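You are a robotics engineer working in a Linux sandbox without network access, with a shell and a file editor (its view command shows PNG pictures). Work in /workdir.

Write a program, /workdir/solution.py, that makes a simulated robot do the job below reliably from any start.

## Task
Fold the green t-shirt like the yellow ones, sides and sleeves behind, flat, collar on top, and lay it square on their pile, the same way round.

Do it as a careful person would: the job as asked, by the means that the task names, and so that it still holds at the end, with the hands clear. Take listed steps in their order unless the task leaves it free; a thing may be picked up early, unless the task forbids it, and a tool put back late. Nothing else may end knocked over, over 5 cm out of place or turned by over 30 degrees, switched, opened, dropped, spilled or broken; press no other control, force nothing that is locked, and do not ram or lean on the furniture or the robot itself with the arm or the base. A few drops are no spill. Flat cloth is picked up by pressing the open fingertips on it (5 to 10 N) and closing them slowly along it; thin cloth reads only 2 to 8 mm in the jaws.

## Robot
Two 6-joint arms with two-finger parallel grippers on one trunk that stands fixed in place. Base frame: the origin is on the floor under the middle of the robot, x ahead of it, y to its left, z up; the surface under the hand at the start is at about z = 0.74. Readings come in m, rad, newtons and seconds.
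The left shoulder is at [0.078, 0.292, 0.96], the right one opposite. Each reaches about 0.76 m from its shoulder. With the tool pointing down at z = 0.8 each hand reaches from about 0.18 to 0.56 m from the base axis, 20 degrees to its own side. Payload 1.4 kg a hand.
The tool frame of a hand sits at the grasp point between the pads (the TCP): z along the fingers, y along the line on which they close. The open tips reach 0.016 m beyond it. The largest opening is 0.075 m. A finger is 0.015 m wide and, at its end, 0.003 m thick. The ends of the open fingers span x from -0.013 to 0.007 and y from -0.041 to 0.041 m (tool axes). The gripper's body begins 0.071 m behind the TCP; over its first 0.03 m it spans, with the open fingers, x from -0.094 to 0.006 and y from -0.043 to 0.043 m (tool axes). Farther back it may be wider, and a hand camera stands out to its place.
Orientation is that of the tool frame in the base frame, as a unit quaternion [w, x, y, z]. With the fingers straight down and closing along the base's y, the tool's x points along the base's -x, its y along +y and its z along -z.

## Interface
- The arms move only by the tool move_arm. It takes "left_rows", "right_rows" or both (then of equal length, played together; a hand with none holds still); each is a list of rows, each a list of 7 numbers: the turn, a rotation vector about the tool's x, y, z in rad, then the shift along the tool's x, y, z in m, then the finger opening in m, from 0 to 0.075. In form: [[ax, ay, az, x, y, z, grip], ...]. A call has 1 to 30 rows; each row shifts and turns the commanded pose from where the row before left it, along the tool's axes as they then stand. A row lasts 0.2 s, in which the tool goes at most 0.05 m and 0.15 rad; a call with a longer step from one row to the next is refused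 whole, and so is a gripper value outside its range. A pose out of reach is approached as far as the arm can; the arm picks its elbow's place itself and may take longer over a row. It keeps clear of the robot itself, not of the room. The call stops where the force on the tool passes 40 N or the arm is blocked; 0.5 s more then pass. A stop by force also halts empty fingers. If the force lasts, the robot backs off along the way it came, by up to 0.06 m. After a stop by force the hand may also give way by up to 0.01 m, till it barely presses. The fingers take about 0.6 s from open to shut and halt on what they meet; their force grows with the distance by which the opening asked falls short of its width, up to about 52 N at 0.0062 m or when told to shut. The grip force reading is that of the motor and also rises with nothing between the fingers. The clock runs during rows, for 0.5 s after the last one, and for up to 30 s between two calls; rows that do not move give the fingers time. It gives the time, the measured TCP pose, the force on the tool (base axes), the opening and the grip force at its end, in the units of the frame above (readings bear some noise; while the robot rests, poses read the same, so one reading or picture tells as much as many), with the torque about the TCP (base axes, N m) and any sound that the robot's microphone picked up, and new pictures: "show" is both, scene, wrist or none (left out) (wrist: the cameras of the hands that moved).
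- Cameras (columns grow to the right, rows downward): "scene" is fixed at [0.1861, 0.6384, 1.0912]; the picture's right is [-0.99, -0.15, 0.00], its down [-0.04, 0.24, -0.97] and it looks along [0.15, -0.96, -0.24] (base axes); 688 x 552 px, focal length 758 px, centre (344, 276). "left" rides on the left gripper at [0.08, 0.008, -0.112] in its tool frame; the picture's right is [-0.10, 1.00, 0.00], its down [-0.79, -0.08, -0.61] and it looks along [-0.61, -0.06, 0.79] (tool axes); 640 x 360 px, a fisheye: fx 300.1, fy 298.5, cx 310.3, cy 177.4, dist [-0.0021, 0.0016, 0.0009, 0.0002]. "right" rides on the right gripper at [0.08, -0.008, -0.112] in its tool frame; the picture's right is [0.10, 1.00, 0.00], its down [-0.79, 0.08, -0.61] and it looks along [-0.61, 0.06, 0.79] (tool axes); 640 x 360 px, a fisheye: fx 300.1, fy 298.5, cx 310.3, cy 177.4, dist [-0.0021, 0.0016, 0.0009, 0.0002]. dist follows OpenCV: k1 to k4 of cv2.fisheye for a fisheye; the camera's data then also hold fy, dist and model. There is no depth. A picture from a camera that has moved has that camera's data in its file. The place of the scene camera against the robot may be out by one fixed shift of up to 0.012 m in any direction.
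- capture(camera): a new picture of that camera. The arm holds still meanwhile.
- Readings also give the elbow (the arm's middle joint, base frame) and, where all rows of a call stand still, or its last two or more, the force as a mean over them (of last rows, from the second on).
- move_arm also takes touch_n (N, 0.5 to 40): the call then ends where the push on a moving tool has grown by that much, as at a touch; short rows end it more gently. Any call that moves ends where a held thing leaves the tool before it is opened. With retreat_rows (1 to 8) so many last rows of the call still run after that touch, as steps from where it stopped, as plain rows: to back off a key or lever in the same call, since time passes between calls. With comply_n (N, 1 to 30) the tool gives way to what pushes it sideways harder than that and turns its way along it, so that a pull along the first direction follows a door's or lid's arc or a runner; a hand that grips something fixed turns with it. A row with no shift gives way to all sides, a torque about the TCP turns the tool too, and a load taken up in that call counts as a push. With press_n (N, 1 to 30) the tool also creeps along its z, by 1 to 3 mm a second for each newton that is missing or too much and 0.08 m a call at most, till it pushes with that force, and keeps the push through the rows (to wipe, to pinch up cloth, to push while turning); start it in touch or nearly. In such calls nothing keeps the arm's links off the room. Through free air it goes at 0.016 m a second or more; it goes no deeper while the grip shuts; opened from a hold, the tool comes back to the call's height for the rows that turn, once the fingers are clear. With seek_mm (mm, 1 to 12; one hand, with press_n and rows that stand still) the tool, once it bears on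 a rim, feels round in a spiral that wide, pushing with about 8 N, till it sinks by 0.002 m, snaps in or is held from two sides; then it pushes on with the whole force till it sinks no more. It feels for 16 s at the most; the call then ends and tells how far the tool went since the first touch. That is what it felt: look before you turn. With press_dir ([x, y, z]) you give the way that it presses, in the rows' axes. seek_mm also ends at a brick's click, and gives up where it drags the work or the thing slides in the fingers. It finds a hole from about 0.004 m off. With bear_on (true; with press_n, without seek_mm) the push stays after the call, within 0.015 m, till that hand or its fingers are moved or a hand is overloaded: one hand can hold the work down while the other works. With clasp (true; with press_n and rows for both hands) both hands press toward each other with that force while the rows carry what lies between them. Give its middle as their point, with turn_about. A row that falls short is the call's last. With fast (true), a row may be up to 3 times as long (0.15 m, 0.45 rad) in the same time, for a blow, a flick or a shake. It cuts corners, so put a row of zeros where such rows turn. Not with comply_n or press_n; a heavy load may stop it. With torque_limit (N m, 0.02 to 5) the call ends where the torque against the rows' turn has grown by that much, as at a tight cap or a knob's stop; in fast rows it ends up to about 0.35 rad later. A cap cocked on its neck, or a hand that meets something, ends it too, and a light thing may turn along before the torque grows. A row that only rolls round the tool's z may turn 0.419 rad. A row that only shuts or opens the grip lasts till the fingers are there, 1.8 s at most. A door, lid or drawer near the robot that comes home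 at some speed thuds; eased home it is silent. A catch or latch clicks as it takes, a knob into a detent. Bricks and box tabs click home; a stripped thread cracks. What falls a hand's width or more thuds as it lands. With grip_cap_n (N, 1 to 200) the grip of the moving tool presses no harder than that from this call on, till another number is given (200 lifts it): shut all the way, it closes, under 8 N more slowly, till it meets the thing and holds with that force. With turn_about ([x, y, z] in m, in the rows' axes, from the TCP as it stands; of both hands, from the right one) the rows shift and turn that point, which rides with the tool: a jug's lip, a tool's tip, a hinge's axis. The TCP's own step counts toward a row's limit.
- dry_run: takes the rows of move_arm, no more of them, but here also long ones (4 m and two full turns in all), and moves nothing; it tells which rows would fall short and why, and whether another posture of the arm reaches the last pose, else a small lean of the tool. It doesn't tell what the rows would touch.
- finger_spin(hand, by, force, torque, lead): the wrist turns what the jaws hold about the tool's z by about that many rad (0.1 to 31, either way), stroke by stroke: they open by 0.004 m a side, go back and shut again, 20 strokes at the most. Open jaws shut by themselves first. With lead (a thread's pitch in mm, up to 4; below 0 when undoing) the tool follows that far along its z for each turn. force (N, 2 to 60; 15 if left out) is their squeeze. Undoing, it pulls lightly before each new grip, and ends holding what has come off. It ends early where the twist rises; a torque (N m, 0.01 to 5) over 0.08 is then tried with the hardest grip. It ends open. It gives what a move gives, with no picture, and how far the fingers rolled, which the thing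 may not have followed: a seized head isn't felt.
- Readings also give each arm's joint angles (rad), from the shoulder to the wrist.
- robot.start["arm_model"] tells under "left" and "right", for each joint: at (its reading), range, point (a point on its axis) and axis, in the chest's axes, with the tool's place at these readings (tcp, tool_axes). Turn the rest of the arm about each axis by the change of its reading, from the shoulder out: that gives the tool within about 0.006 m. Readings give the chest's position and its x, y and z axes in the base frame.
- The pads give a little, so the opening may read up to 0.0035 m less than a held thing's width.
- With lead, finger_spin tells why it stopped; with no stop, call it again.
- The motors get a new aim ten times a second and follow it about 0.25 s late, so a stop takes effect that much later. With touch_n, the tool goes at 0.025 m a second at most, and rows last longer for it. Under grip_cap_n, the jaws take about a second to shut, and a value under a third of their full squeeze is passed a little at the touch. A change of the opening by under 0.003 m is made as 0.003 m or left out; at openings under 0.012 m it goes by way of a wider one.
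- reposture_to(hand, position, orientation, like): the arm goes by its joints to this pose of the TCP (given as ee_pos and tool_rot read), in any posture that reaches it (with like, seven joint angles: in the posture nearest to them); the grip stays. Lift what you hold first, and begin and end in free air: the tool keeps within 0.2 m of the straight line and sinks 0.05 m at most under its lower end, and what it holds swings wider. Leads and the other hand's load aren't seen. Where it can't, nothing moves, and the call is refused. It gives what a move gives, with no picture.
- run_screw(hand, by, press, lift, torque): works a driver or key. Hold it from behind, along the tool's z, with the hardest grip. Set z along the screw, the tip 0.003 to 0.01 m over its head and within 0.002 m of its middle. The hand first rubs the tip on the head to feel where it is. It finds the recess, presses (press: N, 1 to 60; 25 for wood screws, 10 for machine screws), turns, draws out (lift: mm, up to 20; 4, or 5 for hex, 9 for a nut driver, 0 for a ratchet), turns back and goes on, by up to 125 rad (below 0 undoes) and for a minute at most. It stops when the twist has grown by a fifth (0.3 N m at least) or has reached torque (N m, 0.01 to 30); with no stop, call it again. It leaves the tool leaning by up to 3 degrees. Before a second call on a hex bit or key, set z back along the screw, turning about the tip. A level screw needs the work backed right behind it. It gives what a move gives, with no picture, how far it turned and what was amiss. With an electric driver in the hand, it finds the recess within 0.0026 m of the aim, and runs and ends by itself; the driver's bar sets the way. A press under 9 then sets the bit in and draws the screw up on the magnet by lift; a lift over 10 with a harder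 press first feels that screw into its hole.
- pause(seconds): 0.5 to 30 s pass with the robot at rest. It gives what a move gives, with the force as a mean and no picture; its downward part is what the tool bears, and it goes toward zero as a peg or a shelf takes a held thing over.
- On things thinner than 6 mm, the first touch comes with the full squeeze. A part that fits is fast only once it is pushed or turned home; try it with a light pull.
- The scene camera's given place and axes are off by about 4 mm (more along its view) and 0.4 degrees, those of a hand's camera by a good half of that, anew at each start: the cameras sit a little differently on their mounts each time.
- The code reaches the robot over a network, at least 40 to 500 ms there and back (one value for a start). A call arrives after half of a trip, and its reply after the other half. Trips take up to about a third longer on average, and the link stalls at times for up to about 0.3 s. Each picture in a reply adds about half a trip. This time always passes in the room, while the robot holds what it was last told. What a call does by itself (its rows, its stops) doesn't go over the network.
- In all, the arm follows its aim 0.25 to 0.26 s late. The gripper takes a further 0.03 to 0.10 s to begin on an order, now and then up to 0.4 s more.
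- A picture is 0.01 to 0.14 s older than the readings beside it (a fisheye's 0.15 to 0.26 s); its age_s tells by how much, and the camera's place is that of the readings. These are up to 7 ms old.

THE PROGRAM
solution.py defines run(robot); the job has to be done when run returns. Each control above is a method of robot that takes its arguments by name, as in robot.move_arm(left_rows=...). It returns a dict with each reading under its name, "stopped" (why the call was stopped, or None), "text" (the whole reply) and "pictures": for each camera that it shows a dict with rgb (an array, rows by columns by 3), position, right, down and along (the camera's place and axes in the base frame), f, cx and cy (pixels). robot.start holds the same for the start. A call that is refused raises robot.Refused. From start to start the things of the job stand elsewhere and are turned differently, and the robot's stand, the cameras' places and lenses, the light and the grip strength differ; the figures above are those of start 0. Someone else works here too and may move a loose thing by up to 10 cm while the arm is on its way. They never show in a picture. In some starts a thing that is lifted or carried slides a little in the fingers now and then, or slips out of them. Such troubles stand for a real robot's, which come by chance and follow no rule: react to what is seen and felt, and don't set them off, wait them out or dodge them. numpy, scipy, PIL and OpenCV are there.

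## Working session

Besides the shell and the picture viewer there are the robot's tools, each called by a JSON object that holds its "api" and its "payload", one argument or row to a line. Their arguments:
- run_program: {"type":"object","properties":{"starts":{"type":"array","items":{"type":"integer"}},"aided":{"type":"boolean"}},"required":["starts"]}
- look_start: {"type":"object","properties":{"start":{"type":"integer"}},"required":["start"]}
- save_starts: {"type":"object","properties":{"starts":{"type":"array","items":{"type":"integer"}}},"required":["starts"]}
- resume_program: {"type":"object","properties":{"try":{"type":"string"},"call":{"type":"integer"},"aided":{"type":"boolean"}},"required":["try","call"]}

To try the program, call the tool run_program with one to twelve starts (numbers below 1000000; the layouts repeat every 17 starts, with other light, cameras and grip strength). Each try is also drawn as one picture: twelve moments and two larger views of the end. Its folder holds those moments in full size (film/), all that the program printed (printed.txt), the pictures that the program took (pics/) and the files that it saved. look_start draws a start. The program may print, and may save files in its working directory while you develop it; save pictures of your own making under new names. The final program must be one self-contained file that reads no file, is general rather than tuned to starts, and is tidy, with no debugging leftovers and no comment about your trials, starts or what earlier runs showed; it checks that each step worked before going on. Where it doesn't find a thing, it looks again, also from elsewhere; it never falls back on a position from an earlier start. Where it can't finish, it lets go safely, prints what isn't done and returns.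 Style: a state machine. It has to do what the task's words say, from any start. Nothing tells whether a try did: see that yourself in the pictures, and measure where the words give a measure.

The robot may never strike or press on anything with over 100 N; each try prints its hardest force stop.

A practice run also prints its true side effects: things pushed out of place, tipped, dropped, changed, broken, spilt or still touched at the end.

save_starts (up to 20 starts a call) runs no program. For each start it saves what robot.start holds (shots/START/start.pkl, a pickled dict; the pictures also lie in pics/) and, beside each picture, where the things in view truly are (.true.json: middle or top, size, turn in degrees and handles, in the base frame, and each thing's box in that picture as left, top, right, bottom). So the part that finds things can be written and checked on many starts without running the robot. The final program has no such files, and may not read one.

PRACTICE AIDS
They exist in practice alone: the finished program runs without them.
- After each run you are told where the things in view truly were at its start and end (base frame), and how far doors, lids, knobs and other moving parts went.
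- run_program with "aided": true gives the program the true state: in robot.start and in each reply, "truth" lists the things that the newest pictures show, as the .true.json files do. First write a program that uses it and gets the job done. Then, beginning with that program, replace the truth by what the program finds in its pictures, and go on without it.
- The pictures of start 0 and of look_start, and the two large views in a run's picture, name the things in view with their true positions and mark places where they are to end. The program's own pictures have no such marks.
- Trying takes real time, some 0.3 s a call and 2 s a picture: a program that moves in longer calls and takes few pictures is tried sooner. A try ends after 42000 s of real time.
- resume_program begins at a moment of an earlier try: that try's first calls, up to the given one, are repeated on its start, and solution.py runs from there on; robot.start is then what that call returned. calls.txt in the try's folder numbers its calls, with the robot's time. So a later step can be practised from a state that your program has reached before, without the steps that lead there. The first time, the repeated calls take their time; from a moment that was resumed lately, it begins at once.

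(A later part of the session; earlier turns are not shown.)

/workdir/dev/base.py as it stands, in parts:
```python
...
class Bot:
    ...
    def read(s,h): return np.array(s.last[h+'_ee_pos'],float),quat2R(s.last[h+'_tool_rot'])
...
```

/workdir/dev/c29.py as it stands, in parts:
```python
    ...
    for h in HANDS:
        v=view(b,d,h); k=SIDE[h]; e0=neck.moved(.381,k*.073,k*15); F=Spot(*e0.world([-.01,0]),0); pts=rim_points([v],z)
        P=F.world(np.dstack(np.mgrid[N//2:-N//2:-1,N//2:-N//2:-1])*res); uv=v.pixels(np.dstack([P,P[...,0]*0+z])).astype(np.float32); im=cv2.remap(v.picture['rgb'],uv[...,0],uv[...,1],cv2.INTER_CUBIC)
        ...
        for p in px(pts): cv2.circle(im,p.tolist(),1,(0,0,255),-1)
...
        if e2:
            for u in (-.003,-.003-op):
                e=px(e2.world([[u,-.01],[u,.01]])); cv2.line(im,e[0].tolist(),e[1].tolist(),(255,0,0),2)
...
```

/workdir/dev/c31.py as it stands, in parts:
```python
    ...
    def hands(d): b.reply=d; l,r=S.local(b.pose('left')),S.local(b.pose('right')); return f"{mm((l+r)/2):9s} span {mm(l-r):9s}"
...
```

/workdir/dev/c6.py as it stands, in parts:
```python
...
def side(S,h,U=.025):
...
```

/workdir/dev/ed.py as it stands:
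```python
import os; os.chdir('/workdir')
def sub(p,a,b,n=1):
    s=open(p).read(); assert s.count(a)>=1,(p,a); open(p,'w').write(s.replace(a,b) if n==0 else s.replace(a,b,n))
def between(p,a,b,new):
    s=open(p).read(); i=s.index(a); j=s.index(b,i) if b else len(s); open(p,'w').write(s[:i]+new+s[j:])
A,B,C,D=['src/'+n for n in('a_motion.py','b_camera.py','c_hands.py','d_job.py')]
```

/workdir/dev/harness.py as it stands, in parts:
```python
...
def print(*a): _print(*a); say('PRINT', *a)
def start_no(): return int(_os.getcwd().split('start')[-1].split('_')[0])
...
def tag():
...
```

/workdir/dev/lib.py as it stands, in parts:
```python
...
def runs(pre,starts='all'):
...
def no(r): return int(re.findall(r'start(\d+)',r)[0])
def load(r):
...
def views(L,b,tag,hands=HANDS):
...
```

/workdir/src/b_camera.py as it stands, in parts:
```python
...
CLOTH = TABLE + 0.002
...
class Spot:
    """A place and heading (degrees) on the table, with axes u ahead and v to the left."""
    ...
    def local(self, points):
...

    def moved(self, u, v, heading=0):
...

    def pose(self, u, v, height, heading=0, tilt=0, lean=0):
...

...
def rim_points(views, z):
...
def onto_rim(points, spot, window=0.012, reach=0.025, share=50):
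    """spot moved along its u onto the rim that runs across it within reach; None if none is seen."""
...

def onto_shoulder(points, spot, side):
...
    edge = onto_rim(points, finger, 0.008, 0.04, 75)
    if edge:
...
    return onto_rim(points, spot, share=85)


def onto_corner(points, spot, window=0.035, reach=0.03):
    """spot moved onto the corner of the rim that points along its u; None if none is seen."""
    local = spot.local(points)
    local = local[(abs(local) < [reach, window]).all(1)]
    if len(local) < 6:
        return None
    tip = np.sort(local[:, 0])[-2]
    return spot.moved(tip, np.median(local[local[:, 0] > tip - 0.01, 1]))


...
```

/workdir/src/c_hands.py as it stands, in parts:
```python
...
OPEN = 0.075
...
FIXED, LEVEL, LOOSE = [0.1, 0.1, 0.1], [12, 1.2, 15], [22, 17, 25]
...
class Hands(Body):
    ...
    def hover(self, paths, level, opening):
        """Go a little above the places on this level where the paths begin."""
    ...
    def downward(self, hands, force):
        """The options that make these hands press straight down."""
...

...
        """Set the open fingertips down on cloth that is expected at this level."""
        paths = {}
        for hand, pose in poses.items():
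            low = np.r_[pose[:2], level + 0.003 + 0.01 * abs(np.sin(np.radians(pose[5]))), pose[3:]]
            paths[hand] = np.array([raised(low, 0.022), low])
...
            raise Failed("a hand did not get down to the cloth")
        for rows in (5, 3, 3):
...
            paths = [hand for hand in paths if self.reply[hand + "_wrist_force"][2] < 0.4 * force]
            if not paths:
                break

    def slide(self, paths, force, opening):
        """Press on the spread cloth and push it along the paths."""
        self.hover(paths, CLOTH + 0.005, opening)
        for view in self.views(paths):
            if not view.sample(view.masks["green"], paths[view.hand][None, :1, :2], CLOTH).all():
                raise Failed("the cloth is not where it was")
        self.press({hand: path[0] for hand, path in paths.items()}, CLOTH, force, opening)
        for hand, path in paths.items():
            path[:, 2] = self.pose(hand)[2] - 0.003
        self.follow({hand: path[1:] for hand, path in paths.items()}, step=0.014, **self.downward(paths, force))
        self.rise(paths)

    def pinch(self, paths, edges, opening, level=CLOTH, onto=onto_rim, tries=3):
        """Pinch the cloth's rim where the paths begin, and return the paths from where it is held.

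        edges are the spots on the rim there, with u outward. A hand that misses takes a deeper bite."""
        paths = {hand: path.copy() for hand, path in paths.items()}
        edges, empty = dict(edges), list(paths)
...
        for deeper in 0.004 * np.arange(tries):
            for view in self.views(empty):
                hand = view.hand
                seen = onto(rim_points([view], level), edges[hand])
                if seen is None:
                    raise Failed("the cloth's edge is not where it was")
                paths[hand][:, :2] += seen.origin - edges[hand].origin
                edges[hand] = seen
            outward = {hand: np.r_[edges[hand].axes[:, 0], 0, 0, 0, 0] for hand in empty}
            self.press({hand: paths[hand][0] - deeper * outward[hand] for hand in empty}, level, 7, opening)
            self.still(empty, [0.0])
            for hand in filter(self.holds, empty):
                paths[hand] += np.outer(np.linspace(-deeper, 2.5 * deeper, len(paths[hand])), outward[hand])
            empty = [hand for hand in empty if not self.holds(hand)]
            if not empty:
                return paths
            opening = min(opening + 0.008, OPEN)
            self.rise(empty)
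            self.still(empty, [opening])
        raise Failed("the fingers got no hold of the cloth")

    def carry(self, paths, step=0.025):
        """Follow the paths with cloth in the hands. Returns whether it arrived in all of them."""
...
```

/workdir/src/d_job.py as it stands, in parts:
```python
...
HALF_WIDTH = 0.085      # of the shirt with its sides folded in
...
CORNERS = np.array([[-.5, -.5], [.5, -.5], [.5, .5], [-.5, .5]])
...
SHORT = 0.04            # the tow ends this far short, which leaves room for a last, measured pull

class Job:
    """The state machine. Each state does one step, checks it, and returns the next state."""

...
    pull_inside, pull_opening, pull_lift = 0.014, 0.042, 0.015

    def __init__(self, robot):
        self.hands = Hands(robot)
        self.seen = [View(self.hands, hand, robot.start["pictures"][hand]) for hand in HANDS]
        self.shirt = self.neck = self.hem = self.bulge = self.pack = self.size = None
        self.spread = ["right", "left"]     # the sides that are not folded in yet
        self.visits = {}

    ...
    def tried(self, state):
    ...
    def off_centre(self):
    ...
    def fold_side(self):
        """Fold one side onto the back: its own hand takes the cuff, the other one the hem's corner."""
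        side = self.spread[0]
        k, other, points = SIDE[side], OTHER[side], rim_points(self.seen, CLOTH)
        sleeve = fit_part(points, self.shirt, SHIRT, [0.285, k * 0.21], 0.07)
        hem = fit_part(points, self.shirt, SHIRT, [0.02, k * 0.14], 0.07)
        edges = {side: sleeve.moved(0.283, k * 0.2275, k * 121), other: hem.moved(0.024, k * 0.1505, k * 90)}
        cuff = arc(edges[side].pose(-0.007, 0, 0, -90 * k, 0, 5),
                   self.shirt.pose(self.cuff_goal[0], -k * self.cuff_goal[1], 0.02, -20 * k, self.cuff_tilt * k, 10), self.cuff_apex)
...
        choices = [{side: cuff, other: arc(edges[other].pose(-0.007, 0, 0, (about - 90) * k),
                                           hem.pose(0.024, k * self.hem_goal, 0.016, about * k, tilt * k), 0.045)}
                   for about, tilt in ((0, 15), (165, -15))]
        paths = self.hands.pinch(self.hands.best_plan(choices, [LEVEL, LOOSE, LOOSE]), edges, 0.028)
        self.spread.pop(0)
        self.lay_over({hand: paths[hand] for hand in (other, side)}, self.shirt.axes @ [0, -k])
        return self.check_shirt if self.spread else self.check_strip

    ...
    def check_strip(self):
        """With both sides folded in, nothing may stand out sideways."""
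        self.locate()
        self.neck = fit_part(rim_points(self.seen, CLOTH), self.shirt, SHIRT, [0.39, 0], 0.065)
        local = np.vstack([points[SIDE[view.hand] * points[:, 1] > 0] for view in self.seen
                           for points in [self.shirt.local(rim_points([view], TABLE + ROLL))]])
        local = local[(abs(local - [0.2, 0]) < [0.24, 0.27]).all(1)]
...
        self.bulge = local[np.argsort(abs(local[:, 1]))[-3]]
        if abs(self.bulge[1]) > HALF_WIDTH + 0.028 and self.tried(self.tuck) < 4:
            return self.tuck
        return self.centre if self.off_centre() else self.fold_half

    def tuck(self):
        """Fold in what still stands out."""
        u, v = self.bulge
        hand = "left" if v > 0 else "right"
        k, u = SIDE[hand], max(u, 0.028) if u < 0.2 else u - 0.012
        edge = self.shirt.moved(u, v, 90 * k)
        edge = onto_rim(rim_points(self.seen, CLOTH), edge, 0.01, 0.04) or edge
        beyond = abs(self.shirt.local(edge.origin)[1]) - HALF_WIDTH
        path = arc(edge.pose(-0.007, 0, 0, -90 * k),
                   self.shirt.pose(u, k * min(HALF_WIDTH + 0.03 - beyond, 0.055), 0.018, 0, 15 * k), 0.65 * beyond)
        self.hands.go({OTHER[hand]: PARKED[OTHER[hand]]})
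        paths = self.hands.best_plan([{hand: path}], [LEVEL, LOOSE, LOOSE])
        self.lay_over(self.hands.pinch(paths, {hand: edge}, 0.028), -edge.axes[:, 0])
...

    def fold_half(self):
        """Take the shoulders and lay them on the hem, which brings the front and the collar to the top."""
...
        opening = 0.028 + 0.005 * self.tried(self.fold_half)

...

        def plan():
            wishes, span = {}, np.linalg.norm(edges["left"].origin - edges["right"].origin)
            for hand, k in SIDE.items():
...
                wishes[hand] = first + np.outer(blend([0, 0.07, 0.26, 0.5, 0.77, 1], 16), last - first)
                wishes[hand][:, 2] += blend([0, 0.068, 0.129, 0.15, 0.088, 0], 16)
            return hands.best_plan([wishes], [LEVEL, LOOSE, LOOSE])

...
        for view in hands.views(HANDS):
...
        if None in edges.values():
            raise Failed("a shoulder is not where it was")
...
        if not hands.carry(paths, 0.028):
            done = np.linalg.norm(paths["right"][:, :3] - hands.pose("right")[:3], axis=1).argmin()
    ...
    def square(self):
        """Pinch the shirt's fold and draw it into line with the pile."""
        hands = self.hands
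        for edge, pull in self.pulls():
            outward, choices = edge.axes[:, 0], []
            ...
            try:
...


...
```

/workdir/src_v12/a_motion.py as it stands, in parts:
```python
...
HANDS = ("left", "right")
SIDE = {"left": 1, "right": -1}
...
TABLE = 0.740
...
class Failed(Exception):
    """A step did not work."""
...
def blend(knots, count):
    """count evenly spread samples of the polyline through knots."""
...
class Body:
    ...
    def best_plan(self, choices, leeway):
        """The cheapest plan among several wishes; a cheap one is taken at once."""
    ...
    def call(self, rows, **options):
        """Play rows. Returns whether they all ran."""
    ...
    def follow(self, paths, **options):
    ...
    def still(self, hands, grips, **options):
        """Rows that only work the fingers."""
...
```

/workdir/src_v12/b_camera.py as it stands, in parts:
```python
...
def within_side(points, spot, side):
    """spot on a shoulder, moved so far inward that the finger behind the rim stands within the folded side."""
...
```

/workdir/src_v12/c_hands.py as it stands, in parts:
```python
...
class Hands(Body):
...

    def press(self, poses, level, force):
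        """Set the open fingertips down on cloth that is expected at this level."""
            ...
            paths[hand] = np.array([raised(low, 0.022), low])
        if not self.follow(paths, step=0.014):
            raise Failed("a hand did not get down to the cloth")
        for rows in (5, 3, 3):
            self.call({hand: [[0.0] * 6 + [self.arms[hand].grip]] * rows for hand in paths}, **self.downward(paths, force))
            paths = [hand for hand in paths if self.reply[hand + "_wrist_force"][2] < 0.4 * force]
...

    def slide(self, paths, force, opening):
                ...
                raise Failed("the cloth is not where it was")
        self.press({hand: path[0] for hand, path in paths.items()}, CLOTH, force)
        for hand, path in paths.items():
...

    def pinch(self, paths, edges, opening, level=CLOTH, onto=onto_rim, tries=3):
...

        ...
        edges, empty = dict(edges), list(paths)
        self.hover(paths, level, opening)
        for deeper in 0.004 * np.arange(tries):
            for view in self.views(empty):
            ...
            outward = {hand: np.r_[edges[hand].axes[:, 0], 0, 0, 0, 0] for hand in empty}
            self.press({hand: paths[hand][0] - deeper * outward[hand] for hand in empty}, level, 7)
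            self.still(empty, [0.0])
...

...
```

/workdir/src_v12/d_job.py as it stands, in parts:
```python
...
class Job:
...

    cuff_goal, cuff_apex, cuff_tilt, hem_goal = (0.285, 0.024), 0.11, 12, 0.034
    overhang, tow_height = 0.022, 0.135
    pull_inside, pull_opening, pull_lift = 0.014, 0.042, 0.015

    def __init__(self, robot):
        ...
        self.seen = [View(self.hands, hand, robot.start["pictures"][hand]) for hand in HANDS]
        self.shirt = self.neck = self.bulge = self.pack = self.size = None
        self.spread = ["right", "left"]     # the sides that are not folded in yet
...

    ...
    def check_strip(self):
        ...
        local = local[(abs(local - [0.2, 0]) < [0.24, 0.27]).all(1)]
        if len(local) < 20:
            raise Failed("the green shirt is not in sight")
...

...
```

View /workdir/dev/v.png

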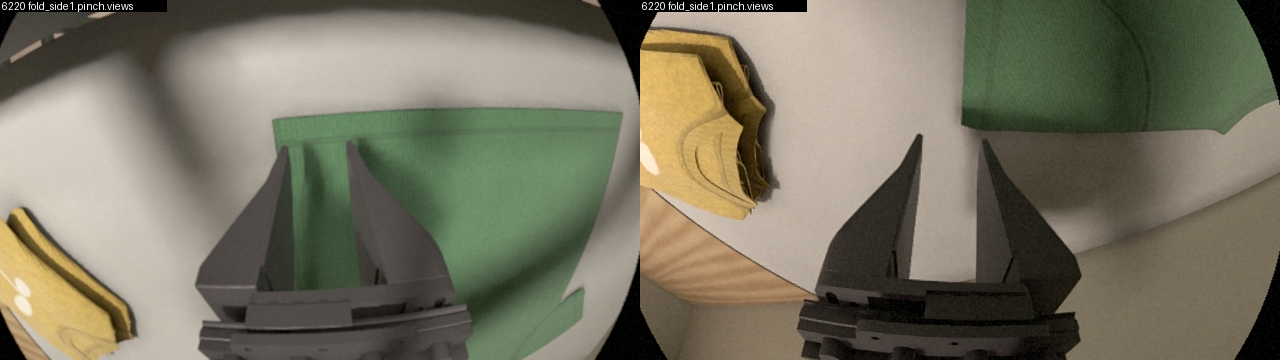

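```bash
cd /workdir; export OMP_NUM_THREADS=1; python - <<'E'
exec(open('dev/ed.py').read())
between(B,'def onto_shoulder','def onto_corner','''def onto_shoulder(points, spot, side):
    """The same for a shoulder, at the place where the finger behind the rim stands just within the folded side."""
    finger = spot.moved(-0.033, 0, 75 * side)
    edge = onto_rim(points, finger, 0.008, 0.04, 75)
    if edge:
        spot = spot.moved(0, side * min(finger.local(edge.origin)[0] - 0.0135, 0.006))
    return onto_rim(points, spot, share=85)


''')
sub(C,'''    def press(self, poses, level, force):''','''    def press(self, poses, level, force, opening):''')
sub(C,"if not self.follow(paths, step=0.014):","if not self.follow(paths, grip=opening, step=0.014):")
sub(C,"""            self.call({hand: [[0.0] * 6 + [self.arms[hand].grip]] * rows for hand in paths}, **self.downward(paths, force))""","""            self.still(paths, [opening] * rows, **self.downward(paths, force))""")
sub(C,"paths.items()}, CLOTH, force)","paths.items()}, CLOTH, force, opening)")
sub(C,"        self.hover(paths, level, opening)\n","        self.hover(paths, level, min(opening + 0.016, OPEN))\n")
sub(C,"for hand in empty}, level, 7)","for hand in empty}, level, 7, opening)")
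sub(D,'''    cuff_goal, cuff_apex, cuff_tilt, hem_goal = (0.285, 0.024), 0.11, 12, 0.034
    overhang, tow_height = 0.022, 0.135''','''    cuff_goal, cuff_apex, cuff_tilt, cuff_swing, hem_goal = (0.285, 0.013), 0.115, 15, 0, 0.043
    overhang, tow_height = 0.030, 0.145''')
sub(D,"        choices = [{side: cuff,","        cuff[:, :2] += np.outer(np.sin(np.linspace(0, np.pi, len(cuff))), self.cuff_swing * self.shirt.axes[:, 0])\n        choices = [{side: cuff,")
sub(D,"self.shirt = self.neck = self.bulge","self.shirt = self.neck = self.hem = self.bulge")
between(D,"        if len(local) < 20:","    def tuck",'''        lower = local[abs(local[:, 0] - 0.07) < 0.05, 1]
        sides, end = [lower[k * lower > 0.045] for k in (1, -1)], local[(abs(local) < [0.035, 0.06]).all(1), 0]
        if min(map(len, [*sides, end])) < 3:
            raise Failed("the shirt's hem is not in sight")
        self.hem = self.shirt.moved(np.median(end), sum(map(np.median, sides)) / 2)
        self.bulge = local[np.argsort(abs(local[:, 1]))[-3]]
        if abs(self.bulge[1]) > HALF_WIDTH + 0.028 and self.tried(self.tuck) < 4:
            return self.tuck
        return self.centre if self.off_centre() else self.fold_half

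''')
between(D,"        hands = self.hands\n        hem = fit_part","        if not hands.carry(paths, 0.028)",'''        hands, hem = self.hands, self.hem.moved(0, -SHEAR)
        edges = {hand: self.neck.moved(0.381, k * 0.073, k * 15) for hand, k in SIDE.items()}
        opening = 0.028 + 0.005 * self.tried(self.fold_half)

        def onto(points, spot):
            return onto_shoulder(points, spot, np.sign(self.neck.local(spot.origin)[1]))

        def plan():
            wishes, span = {}, np.linalg.norm(edges["left"].origin - edges["right"].origin)
            for hand, k in SIDE.items():
                first = edges[hand].pose(-0.003 - opening / 2, 0, 0, -90 * k, 0, 20)
                last = hem.pose(0.039 - self.overhang, k * (span / 2 - 0.005), 0.03, -95 * k, 20 * k, 25)
                wishes[hand] = first + np.outer(blend([0, 0.07, 0.26, 0.5, 0.77, 1], 16), last - first)
                wishes[hand][:, 2] += blend([0, 0.068, 0.129, 0.15, 0.088, 0], 16)
            return hands.best_plan([wishes], [LEVEL, LOOSE, LOOSE])

        hands.hover(plan(), CLOTH, opening + 0.016)
        for view in hands.views(HANDS):
            edges[view.hand] = onto(rim_points([view], CLOTH), edges[view.hand])
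        if None in edges.values():
            raise Failed("a shoulder is not where it was")
        paths = hands.pinch(plan(), edges, opening, onto=onto, tries=1)
''')
sub(D,"SHORT = 0.04 ","SHEAR = 0.009           # the upper half creeps sideways by this much when the shirt is folded and towed\nSHORT = 0.04 ")
sub('dev/c29.py',"e1=onto_shoulder(pts,within_side(pts,e0,k)); e2=e1 and onto_shoulder(pts,e1)","e1=onto_shoulder(pts,e0,k); e2=e1 and onto_shoulder(pts,e1,k)")
sub('dev/c29.py',"(.001,.001-op)","(-.003,-.003-op)")
sub('dev/c29.py',".382,k*.07,",".381,k*.073,")
E
cd dev; python c29.py 018; python - <<'E'
from lib import *
for r in runs('018'):
    L,b=load(r); i=[i for i,d in enumerate(L) if d['tag']=='check_strip1.views'][0]; S=Spot(*L[i+1]['job']['shirt']); V=[view(b,L[i],h) for h in HANDS]
    print(no(r),[round(1000*np.median(P[(abs(P)<[.035,.06]).all(1),0]),1) for z in (CLOTH+.003,TABLE+.01) for P in [S.local(rim_points(V,z))]],end=' ')
E
```

```text
6129 [array([387.,  52.]), array([374., -71.])]
6151 [array([394.,  62.]), array([393., -62.])]
6170 [array([383.,  67.]), array([389., -52.])]
6175 [array([379.,  81.]), array([379., -74.])]
6200 [array([386.,  77.]), array([383., -67.])]
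6220 [array([383.,  73.]), array([374., -69.])]
6224 [array([381.,  66.]), array([380., -71.])]
6240 [array([378.,  82.]), array([379., -63.])]
6259 [array([377.,  68.]), array([392., -48.])]
6279 [array([383.,  79.]), array([378., -69.])]
6300 [array([381.,  71.]), array([391., -73.])]
6318 [array([381.,  77.]), array([381., -71.])]
6129 [np.float64(3.6), np.float64(6.0)] 6151 [np.float64(3.6), np.float64(6.2)] 6170 [np.float64(1.8), np.float64(4.3)] 6175 [np.float64(1.5), np.float64(4.2)] 6200 [np.float64(1.7), np.float64(4.3)] 6220 [np.float64(0.7), np.float64(3.3)] 6224 [np.float64(0.3), np.float64(3.6)] 6240 [np.float64(5.0), np.float64(7.4)] 6259 [np.float64(1.1), np.float64(3.5)] 6279 [np.float64(1.6), np.float64(4.3)] 6300 [np.float64(3.2), np.float64(5.8)] 6318 [np.float64(3.2), np.float64(5.7)] 
```

View /workdir/dev/v.png

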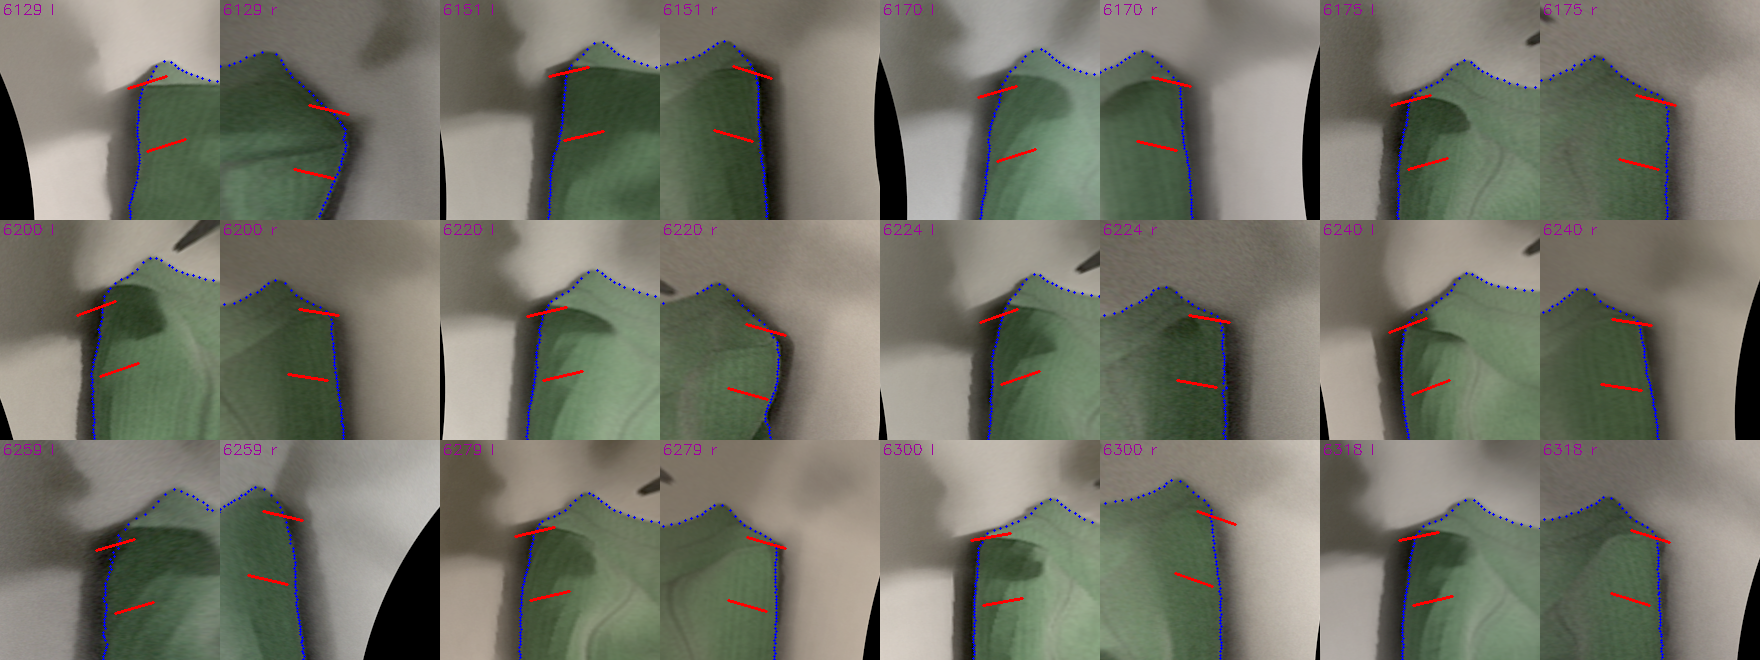

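```bash
cd /workdir; export OMP_NUM_THREADS=1; sed -i 's/overhang, tow_height = 0.030/overhang, tow_height = 0.032/' src/d_job.py
cat > dev/e14.py <<'E'
class Trial(Job):
    def __init__(s,robot):
        super().__init__(robot); v=start_no()//17%12
        s.cuff_goal,s.cuff_apex,s.cuff_swing=[((.283,.010),.122,0),((.287,.013),.113,.022),((.30,.014),.115,.006),((.272,.008),.115,0)][v%4]
        plain=s.hands.carry
        def carry(paths,step=.025):
            if 'fold_side' not in tag(): return plain(paths,step)
            return all(plain({h:p[a:b] for h,p in paths.items()},step) for a,b in ((0,5),(4,8),(7,None)))
        s.hands.carry=carry
E
./build.sh e14
(python dev/fake.py 7149 7166 7183 7200 7223 7226 > /tmp/a.txt 2>&1 &); python dev/fake.py 7252 7273 7276 7298 7317 7335 > /tmp/b.txt 2>&1; sleep 8; cat /tmp/a.txt /tmp/b.txt | grep -v ^Done | sed 's/the folded shirt lies square on the pile. It measures//' | cut -c1-330
```

```text
7149 9 t=155 cpu=11 ["PRINT Done:  17.9 by 18.9 cm; its edges are up to 2.1 cm off the pile's."] 
7166 9 t=139 cpu=10 ["PRINT Done:  17.9 by 18.9 cm; its edges are up to 1.6 cm off the pile's."] 
7183 9 t=155 cpu=10 ["PRINT Done:  17.9 by 18.9 cm; its edges are up to 1.9 cm off the pile's."] 
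7200 9 t=140 cpu=12 ["PRINT Done:  17.9 by 18.8 cm; its edges are up to 1.9 cm off the pile's."] fold_side2.best_plan:15.6
7223 15 t=156 cpu=11 ["PRINT Done:  17.8 by 18.8 cm; its edges are up to 1.0 cm off the pile's."] 
7226 1 t=143 cpu=14 ["PRINT Done:  17.9 by 19.0 cm; its edges are up to 2.2 cm off the pile's."] 
7252 10 t=161 cpu=13 ["PRINT Done:  17.9 by 18.8 cm; its edges are up to 0.6 cm off the pile's."] tow1:16.2
7273 14 t=159 cpu=10 ["PRINT Done:  17.9 by 18.9 cm; its edges are up to 2.3 cm off the pile's."] tow1:12.6
7276 0 t=141 cpu=12 ["PRINT Done:  17.9 by 18.8 cm; its edges are up to 1.7 cm off the pile's."] 
7298 5 t=142 cpu=11 ["PRINT Done:  17.9 by 18.8 cm; its edges are up to 2.1 cm off the pile's."] 
7317 7 t=155 cpu=11 ["PRINT Done:  17.9 by 18.9 cm; its edges are up to 2.2 cm off the pile's."] 
7335 8 t=159 cpu=14 ["PRINT Done:  17.8 by 18.8 cm; its edges are up to 2.0 cm off the pile's."] 
```

{"api": "run_program", "payload": {
  "starts": [7149,7166,7183,7200,7223,7226,7252,7273,7276,7298,7317,7335],
  "aided": true
}}

```text
start 7149: the program ran to its end; ended at 161 s after 87 calls; force stops 0; side effects: none; picture: runs/019_start7149/film.png
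truly, at the start (base frame, m): green t-shirt middle [0.528, 0.131, 0.742], its own corners (two of the hem, then the upper outer ends) [[0.356, -0.057, 0.742], [0.297, 0.238, 0.742], [0.582, 0.377, 0.743], [0.672, -0.075, 0.743]], the middle of its top edge [0.704, 0.166, 0.742], 100% lying open; folded yellow t-shirt middle [0.39, -0.284, 0.77], turned -70.0 degrees; folded yellow t-shirt middle [0.392, -0.273, 0.75], turned -72.0 degrees
truly, at the end (base frame, m): green t-shirt middle [0.383, -0.286, 0.793], its own corners (two of the hem, then the upper outer ends) [[0.445, -0.24, 0.79], [0.462, -0.28, 0.789], [0.417, -0.27, 0.785], [0.414, -0.303, 0.795]], the middle of its top edge [0.479, -0.263, 0.782], 30% lying open; folded yellow t-shirt middle [0.39, -0.284, 0.77], turned -70.0 degrees; folded yellow t-shirt middle [0.392, -0.273, 0.75], turned -72.0 degrees
Done: the folded shirt lies square on the pile. It measures 18.8 by 18.8 cm; its edges are up to 1.3 cm off the pile's.

start 7166: the program ran to its end; ended at 186 s after 87 calls; force stops 0; side effects: none; picture: runs/019_start7166/film.png
truly, at the start (base frame, m): green t-shirt middle [0.528, 0.131, 0.742], its own corners (two of the hem, then the upper outer ends) [[0.356, -0.057, 0.742], [0.297, 0.238, 0.742], [0.582, 0.377, 0.743], [0.672, -0.075, 0.743]], the middle of its top edge [0.704, 0.166, 0.742], 100% lying open; folded yellow t-shirt middle [0.39, -0.284, 0.77], turned -70.0 degrees; folded yellow t-shirt middle [0.392, -0.273, 0.75], turned -72.0 degrees
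truly, at the end (base frame, m): green t-shirt middle [0.376, -0.288, 0.792], its own corners (two of the hem, then the upper outer ends) [[0.439, -0.226, 0.79], [0.452, -0.274, 0.789], [0.414, -0.275, 0.785], [0.396, -0.286, 0.799]], the middle of its top edge [0.467, -0.26, 0.782], 31% lying open; folded yellow t-shirt middle [0.39, -0.284, 0.77], turned -70.0 degrees; folded yellow t-shirt middle [0.392, -0.273, 0.75], turned -72.0 degrees
Done: the folded shirt lies square on the pile. It measures 19.5 by 19.0 cm; its edges are up to 1.5 cm off the pile's.

start 7183: the program ran to its end; ended at 207 s after 85 calls; force stops 0; side effects: none; picture: runs/019_start7183/film.png
truly, at the start (base frame, m): green t-shirt middle [0.528, 0.131, 0.742], its own corners (two of the hem, then the upper outer ends) [[0.356, -0.057, 0.742], [0.297, 0.238, 0.742], [0.582, 0.377, 0.743], [0.672, -0.075, 0.743]], the middle of its top edge [0.704, 0.166, 0.742], 100% lying open; folded yellow t-shirt middle [0.39, -0.284, 0.77], turned -70.0 degrees; folded yellow t-shirt middle [0.392, -0.273, 0.75], turned -72.0 degrees
truly, at the end (base frame, m): green t-shirt middle [0.388, -0.276, 0.793], its own corners (two of the hem, then the upper outer ends) [[0.455, -0.229, 0.79], [0.467, -0.257, 0.79], [0.425, -0.239, 0.793], [0.445, -0.289, 0.794]], the middle of its top edge [0.476, -0.244, 0.783], 27% lying open; folded yellow t-shirt middle [0.39, -0.284, 0.77], turned -70.0 degrees; folded yellow t-shirt middle [0.392, -0.273, 0.75], turned -72.0 degrees
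Done: the folded shirt lies square on the pile. It measures 19.1 by 18.9 cm; its edges are up to 1.0 cm off the pile's.

start 7200: the program ran to its end; ended at 194 s after 101 calls; force stops 0; side effects: none; picture: runs/019_start7200/film.png
truly, at the start (base frame, m): green t-shirt middle [0.528, 0.131, 0.742], its own corners (two of the hem, then the upper outer ends) [[0.356, -0.057, 0.742], [0.297, 0.239, 0.742], [0.582, 0.377, 0.743], [0.672, -0.075, 0.743]], the middle of its top edge [0.704, 0.167, 0.742], 100% lying open; folded yellow t-shirt middle [0.39, -0.283, 0.77], turned -69.0 degrees; folded yellow t-shirt middle [0.392, -0.273, 0.75], turned -72.0 degrees
truly, at the end (base frame, m): green t-shirt middle [0.379, -0.284, 0.795], its own corners (two of the hem, then the upper outer ends) [[0.431, -0.226, 0.791], [0.443, -0.297, 0.79], [0.433, -0.269, 0.786], [0.396, -0.284, 0.789]], the middle of its top edge [0.482, -0.254, 0.782], 30% lying open; folded yellow t-shirt middle [0.39, -0.283, 0.77], turned -69.0 degrees; folded yellow t-shirt middle [0.392, -0.273, 0.75], turned -72.0 degrees
fold_half: the fingers got no hold of the cloth
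Done: the folded shirt lies square on the pile. It measures 18.3 by 19.9 cm; its edges are up to 0.9 cm off the pile's.

start 7223: the program ran to its end; ended at 152 s after 89 calls; force stops 0; side effects: none; picture: runs/019_start7223/film.png
truly, at the start (base frame, m): green t-shirt middle [0.419, 0.014, 0.742], its own corners (two of the hem, then the upper outer ends) [[0.204, -0.122, 0.742], [0.225, 0.178, 0.743], [0.536, 0.236, 0.743], [0.504, -0.223, 0.743]], the middle of its top edge [0.598, 0.001, 0.742], 100% lying open; folded yellow t-shirt middle [0.39, -0.432, 0.77], turned -53.0 degrees; folded yellow t-shirt middle [0.39, -0.43, 0.75], turned -56.0 degrees
truly, at the end (base frame, m): green t-shirt middle [0.384, -0.438, 0.793], its own corners (two of the hem, then the upper outer ends) [[0.429, -0.378, 0.79], [0.46, -0.416, 0.79], [0.406, -0.397, 0.791], [0.392, -0.429, 0.801]], the middle of its top edge [0.469, -0.381, 0.782], 30% lying open; folded yellow t-shirt middle [0.39, -0.432, 0.77], turned -53.0 degrees; folded yellow t-shirt middle [0.39, -0.43, 0.75], turned -56.0 degrees
Done: the folded shirt lies square on the pile. It measures 19.5 by 20.6 cm; its edges are up to 1.9 cm off the pile's.

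start 7226: the program ran to its end; ended at 158 s after 86 calls; force stops 0; side effects: none; picture: runs/019_start7226/film.png
truly, at the start (base frame, m): green t-shirt middle [0.43, 0.004, 0.742], its own corners (two of the hem, then the upper outer ends) [[0.265, -0.19, 0.742], [0.196, 0.103, 0.742], [0.475, 0.251, 0.743], [0.581, -0.197, 0.743]], the middle of its top edge [0.605, 0.046, 0.742], 100% lying open; folded yellow t-shirt middle [0.322, -0.475, 0.77], turned -83.0 degrees; folded yellow t-shirt middle [0.327, -0.466, 0.75], turned -85.0 degrees
truly, at the end (base frame, m): green t-shirt middle [0.314, -0.474, 0.793], its own corners (two of the hem, then the upper outer ends) [[0.386, -0.442, 0.791], [0.401, -0.49, 0.79], [0.312, -0.494, 0.788], [0.357, -0.431, 0.789]], the middle of its top edge [0.413, -0.485, 0.788], 29% lying open; folded yellow t-shirt middle [0.322, -0.475, 0.77], turned -83.0 degrees; folded yellow t-shirt middle [0.327, -0.466, 0.75], turned -85.0 degrees
Done: the folded shirt lies square on the pile. It measures 19.9 by 19.1 cm; its edges are up to 1.5 cm off the pile's.

start 7252: the program ran to its end; ended at 167 s after 87 calls; force stops 0; side effects: none; picture: runs/019_start7252/film.png
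truly, at the start (base frame, m): green t-shirt middle [0.559, 0.112, 0.742], its own corners (two of the hem, then the upper outer ends) [[0.447, -0.116, 0.742], [0.308, 0.152, 0.743], [0.543, 0.363, 0.743], [0.755, -0.045, 0.743]], the middle of its top edge [0.719, 0.195, 0.742], 100% lying open; folded yellow t-shirt middle [0.418, -0.289, 0.77], turned -110.0 degrees; folded yellow t-shirt middle [0.421, -0.287, 0.75], turned -113.0 degrees
truly, at the end (base frame, m): green t-shirt middle [0.417, -0.285, 0.792], its own corners (two of the hem, then the upper outer ends) [[0.495, -0.288, 0.791], [0.483, -0.328, 0.791], [0.445, -0.308, 0.788], [0.478, -0.313, 0.79]], the middle of its top edge [0.508, -0.314, 0.782], 30% lying open; folded yellow t-shirt middle [0.418, -0.289, 0.77], turned -110.0 degrees; folded yellow t-shirt middle [0.421, -0.287, 0.75], turned -113.0 degrees
Not done: the folded shirt lies on the pile, but does not match it. It measures 21.7 by 18.6 cm; its edges are up to 2.8 cm off the pile's.

start 7273: the program ran to its end; ended at 149 s after 87 calls; force stops 0; side effects: none; picture: runs/019_start7273/film.png
truly, at the start (base frame, m): green t-shirt middle [0.423, 0.011, 0.742], its own corners (two of the hem, then the upper outer ends) [[0.19, -0.091, 0.742], [0.255, 0.203, 0.742], [0.571, 0.214, 0.743], [0.471, -0.236, 0.743]], the middle of its top edge [0.598, -0.028, 0.742], 100% lying open
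truly, at the end (base frame, m): green t-shirt middle [0.486, -0.449, 0.794], its own corners (two of the hem, then the upper outer ends) [[0.559, -0.474, 0.79], [0.546, -0.497, 0.79], [0.503, -0.453, 0.788], [0.502, -0.408, 0.789]], the middle of its top edge [0.576, -0.49, 0.782], 27% lying open; folded yellow t-shirt middle [0.488, -0.454, 0.77], turned -114.0 degrees; folded yellow t-shirt middle [0.491, -0.452, 0.75], turned -116.0 degrees
Done: the folded shirt lies square on the pile. It measures 17.1 by 19.9 cm; its edges are up to 0.7 cm off the pile's.

start 7276: the program ran to its end; ended at 195 s after 107 calls; force stops 0; side effects: none; picture: runs/019_start7276/film.png
truly, at the start (base frame, m): green t-shirt middle [0.392, 0.003, 0.742], its own corners (two of the hem, then the upper outer ends) [[0.2, -0.163, 0.742], [0.175, 0.137, 0.742], [0.474, 0.241, 0.743], [0.511, -0.218, 0.743]], the middle of its top edge [0.571, 0.018, 0.742], 100% lying open; folded yellow t-shirt middle [0.371, -0.377, 0.77], turned -84.0 degrees; folded yellow t-shirt middle [0.377, -0.369, 0.75], turned -87.0 degrees
truly, at the end (base frame, m): green t-shirt middle [0.375, -0.367, 0.791], its own corners (two of the hem, then the upper outer ends) [[0.427, -0.314, 0.791], [0.427, -0.381, 0.789], [0.434, -0.366, 0.789], [0.426, -0.335, 0.787]], the middle of its top edge [0.476, -0.344, 0.771], 33% lying open; folded yellow t-shirt middle [0.371, -0.377, 0.77], turned -84.0 degrees; folded yellow t-shirt middle [0.377, -0.369, 0.75], turned -87.0 degrees
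fold_half: the fingers got no hold of the cloth
Not done: the folded shirt lies on the pile, but does not match it. It measures 20.8 by 19.2 cm; its edges are up to 2.5 cm off the pile's.

start 7298: the program ran to its end; ended at 147 s after 87 calls; force stops 0; side effects: none; picture: runs/019_start7298/film.png
truly, at the start (base frame, m): green t-shirt middle [0.466, -0.083, 0.742], its own corners (two of the hem, then the upper outer ends) [[0.275, -0.25, 0.742], [0.248, 0.05, 0.743], [0.546, 0.156, 0.743], [0.587, -0.303, 0.743]], the middle of its top edge [0.645, -0.067, 0.742], 100% lying open; folded yellow t-shirt middle [0.414, -0.454, 0.77], turned -63.0 degrees; folded yellow t-shirt middle [0.415, -0.445, 0.75], turned -66.0 degrees
truly, at the end (base frame, m): green t-shirt middle [0.409, -0.453, 0.794], its own corners (two of the hem, then the upper outer ends) [[0.47, -0.404, 0.788], [0.479, -0.438, 0.789], [0.443, -0.448, 0.796], [0.432, -0.449, 0.785]], the middle of its top edge [0.499, -0.41, 0.782], 29% lying open; folded yellow t-shirt middle [0.414, -0.454, 0.77], turned -63.0 degrees; folded yellow t-shirt middle [0.415, -0.445, 0.75], turned -66.0 degrees
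Done: the folded shirt lies square on the pile. It measures 19.1 by 19.4 cm; its edges are up to 1.4 cm off the pile's.

start 7317: the program ran to its end; ended at 192 s after 94 calls; force stops 0; side effects: none; picture: runs/019_start7317/film.png
truly, at the start (base frame, m): green t-shirt middle [0.439, 0.062, 0.742], its own corners (two of the hem, then the upper outer ends) [[0.318, -0.161, 0.742], [0.19, 0.111, 0.742], [0.433, 0.313, 0.743], [0.629, -0.104, 0.743]], the middle of its top edge [0.602, 0.138, 0.742], 100% lying open; folded yellow t-shirt middle [0.379, -0.352, 0.77], turned -63.0 degrees; folded yellow t-shirt middle [0.381, -0.344, 0.75], turned -65.0 degrees
truly, at the end (base frame, m): green t-shirt middle [0.372, -0.354, 0.793], its own corners (two of the hem, then the upper outer ends) [[0.431, -0.294, 0.79], [0.443, -0.348, 0.789], [0.398, -0.307, 0.795], [0.434, -0.36, 0.795]], the middle of its top edge [0.455, -0.308, 0.782], 28% lying open; folded yellow t-shirt middle [0.379, -0.352, 0.77], turned -63.0 degrees; folded yellow t-shirt middle [0.381, -0.344, 0.75], turned -65.0 degrees
Done: the folded shirt lies square on the pile. It measures 18.6 by 19.3 cm; its edges are up to 1.0 cm off the pile's.

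start 7335: the program ran to its end; ended at 167 s after 87 calls; force stops 0; side effects: none; picture: runs/019_start7335/film.png
truly, at the start (base frame, m): green t-shirt middle [0.491, -0.088, 0.742], its own corners (two of the hem, then the upper outer ends) [[0.313, -0.271, 0.742], [0.264, 0.026, 0.743], [0.552, 0.156, 0.743], [0.628, -0.299, 0.743]], the middle of its top edge [0.668, -0.058, 0.742], 100% lying open; folded yellow t-shirt middle [0.373, -0.429, 0.77], turned -98.0 degrees; folded yellow t-shirt middle [0.377, -0.425, 0.75], turned -101.0 degrees
truly, at the end (base frame, m): green t-shirt middle [0.367, -0.424, 0.795], its own corners (two of the hem, then the upper outer ends) [[0.442, -0.425, 0.789], [0.438, -0.449, 0.794], [0.374, -0.403, 0.786], [0.366, -0.421, 0.796]], the middle of its top edge [0.466, -0.457, 0.782], 28% lying open; folded yellow t-shirt middle [0.373, -0.429, 0.77], turned -98.0 degrees; folded yellow t-shirt middle [0.377, -0.425, 0.75], turned -101.0 degrees
Done: the folded shirt lies square on the pile. It measures 18.0 by 19.4 cm; its edges are up to 0.4 cm off the pile's.
```

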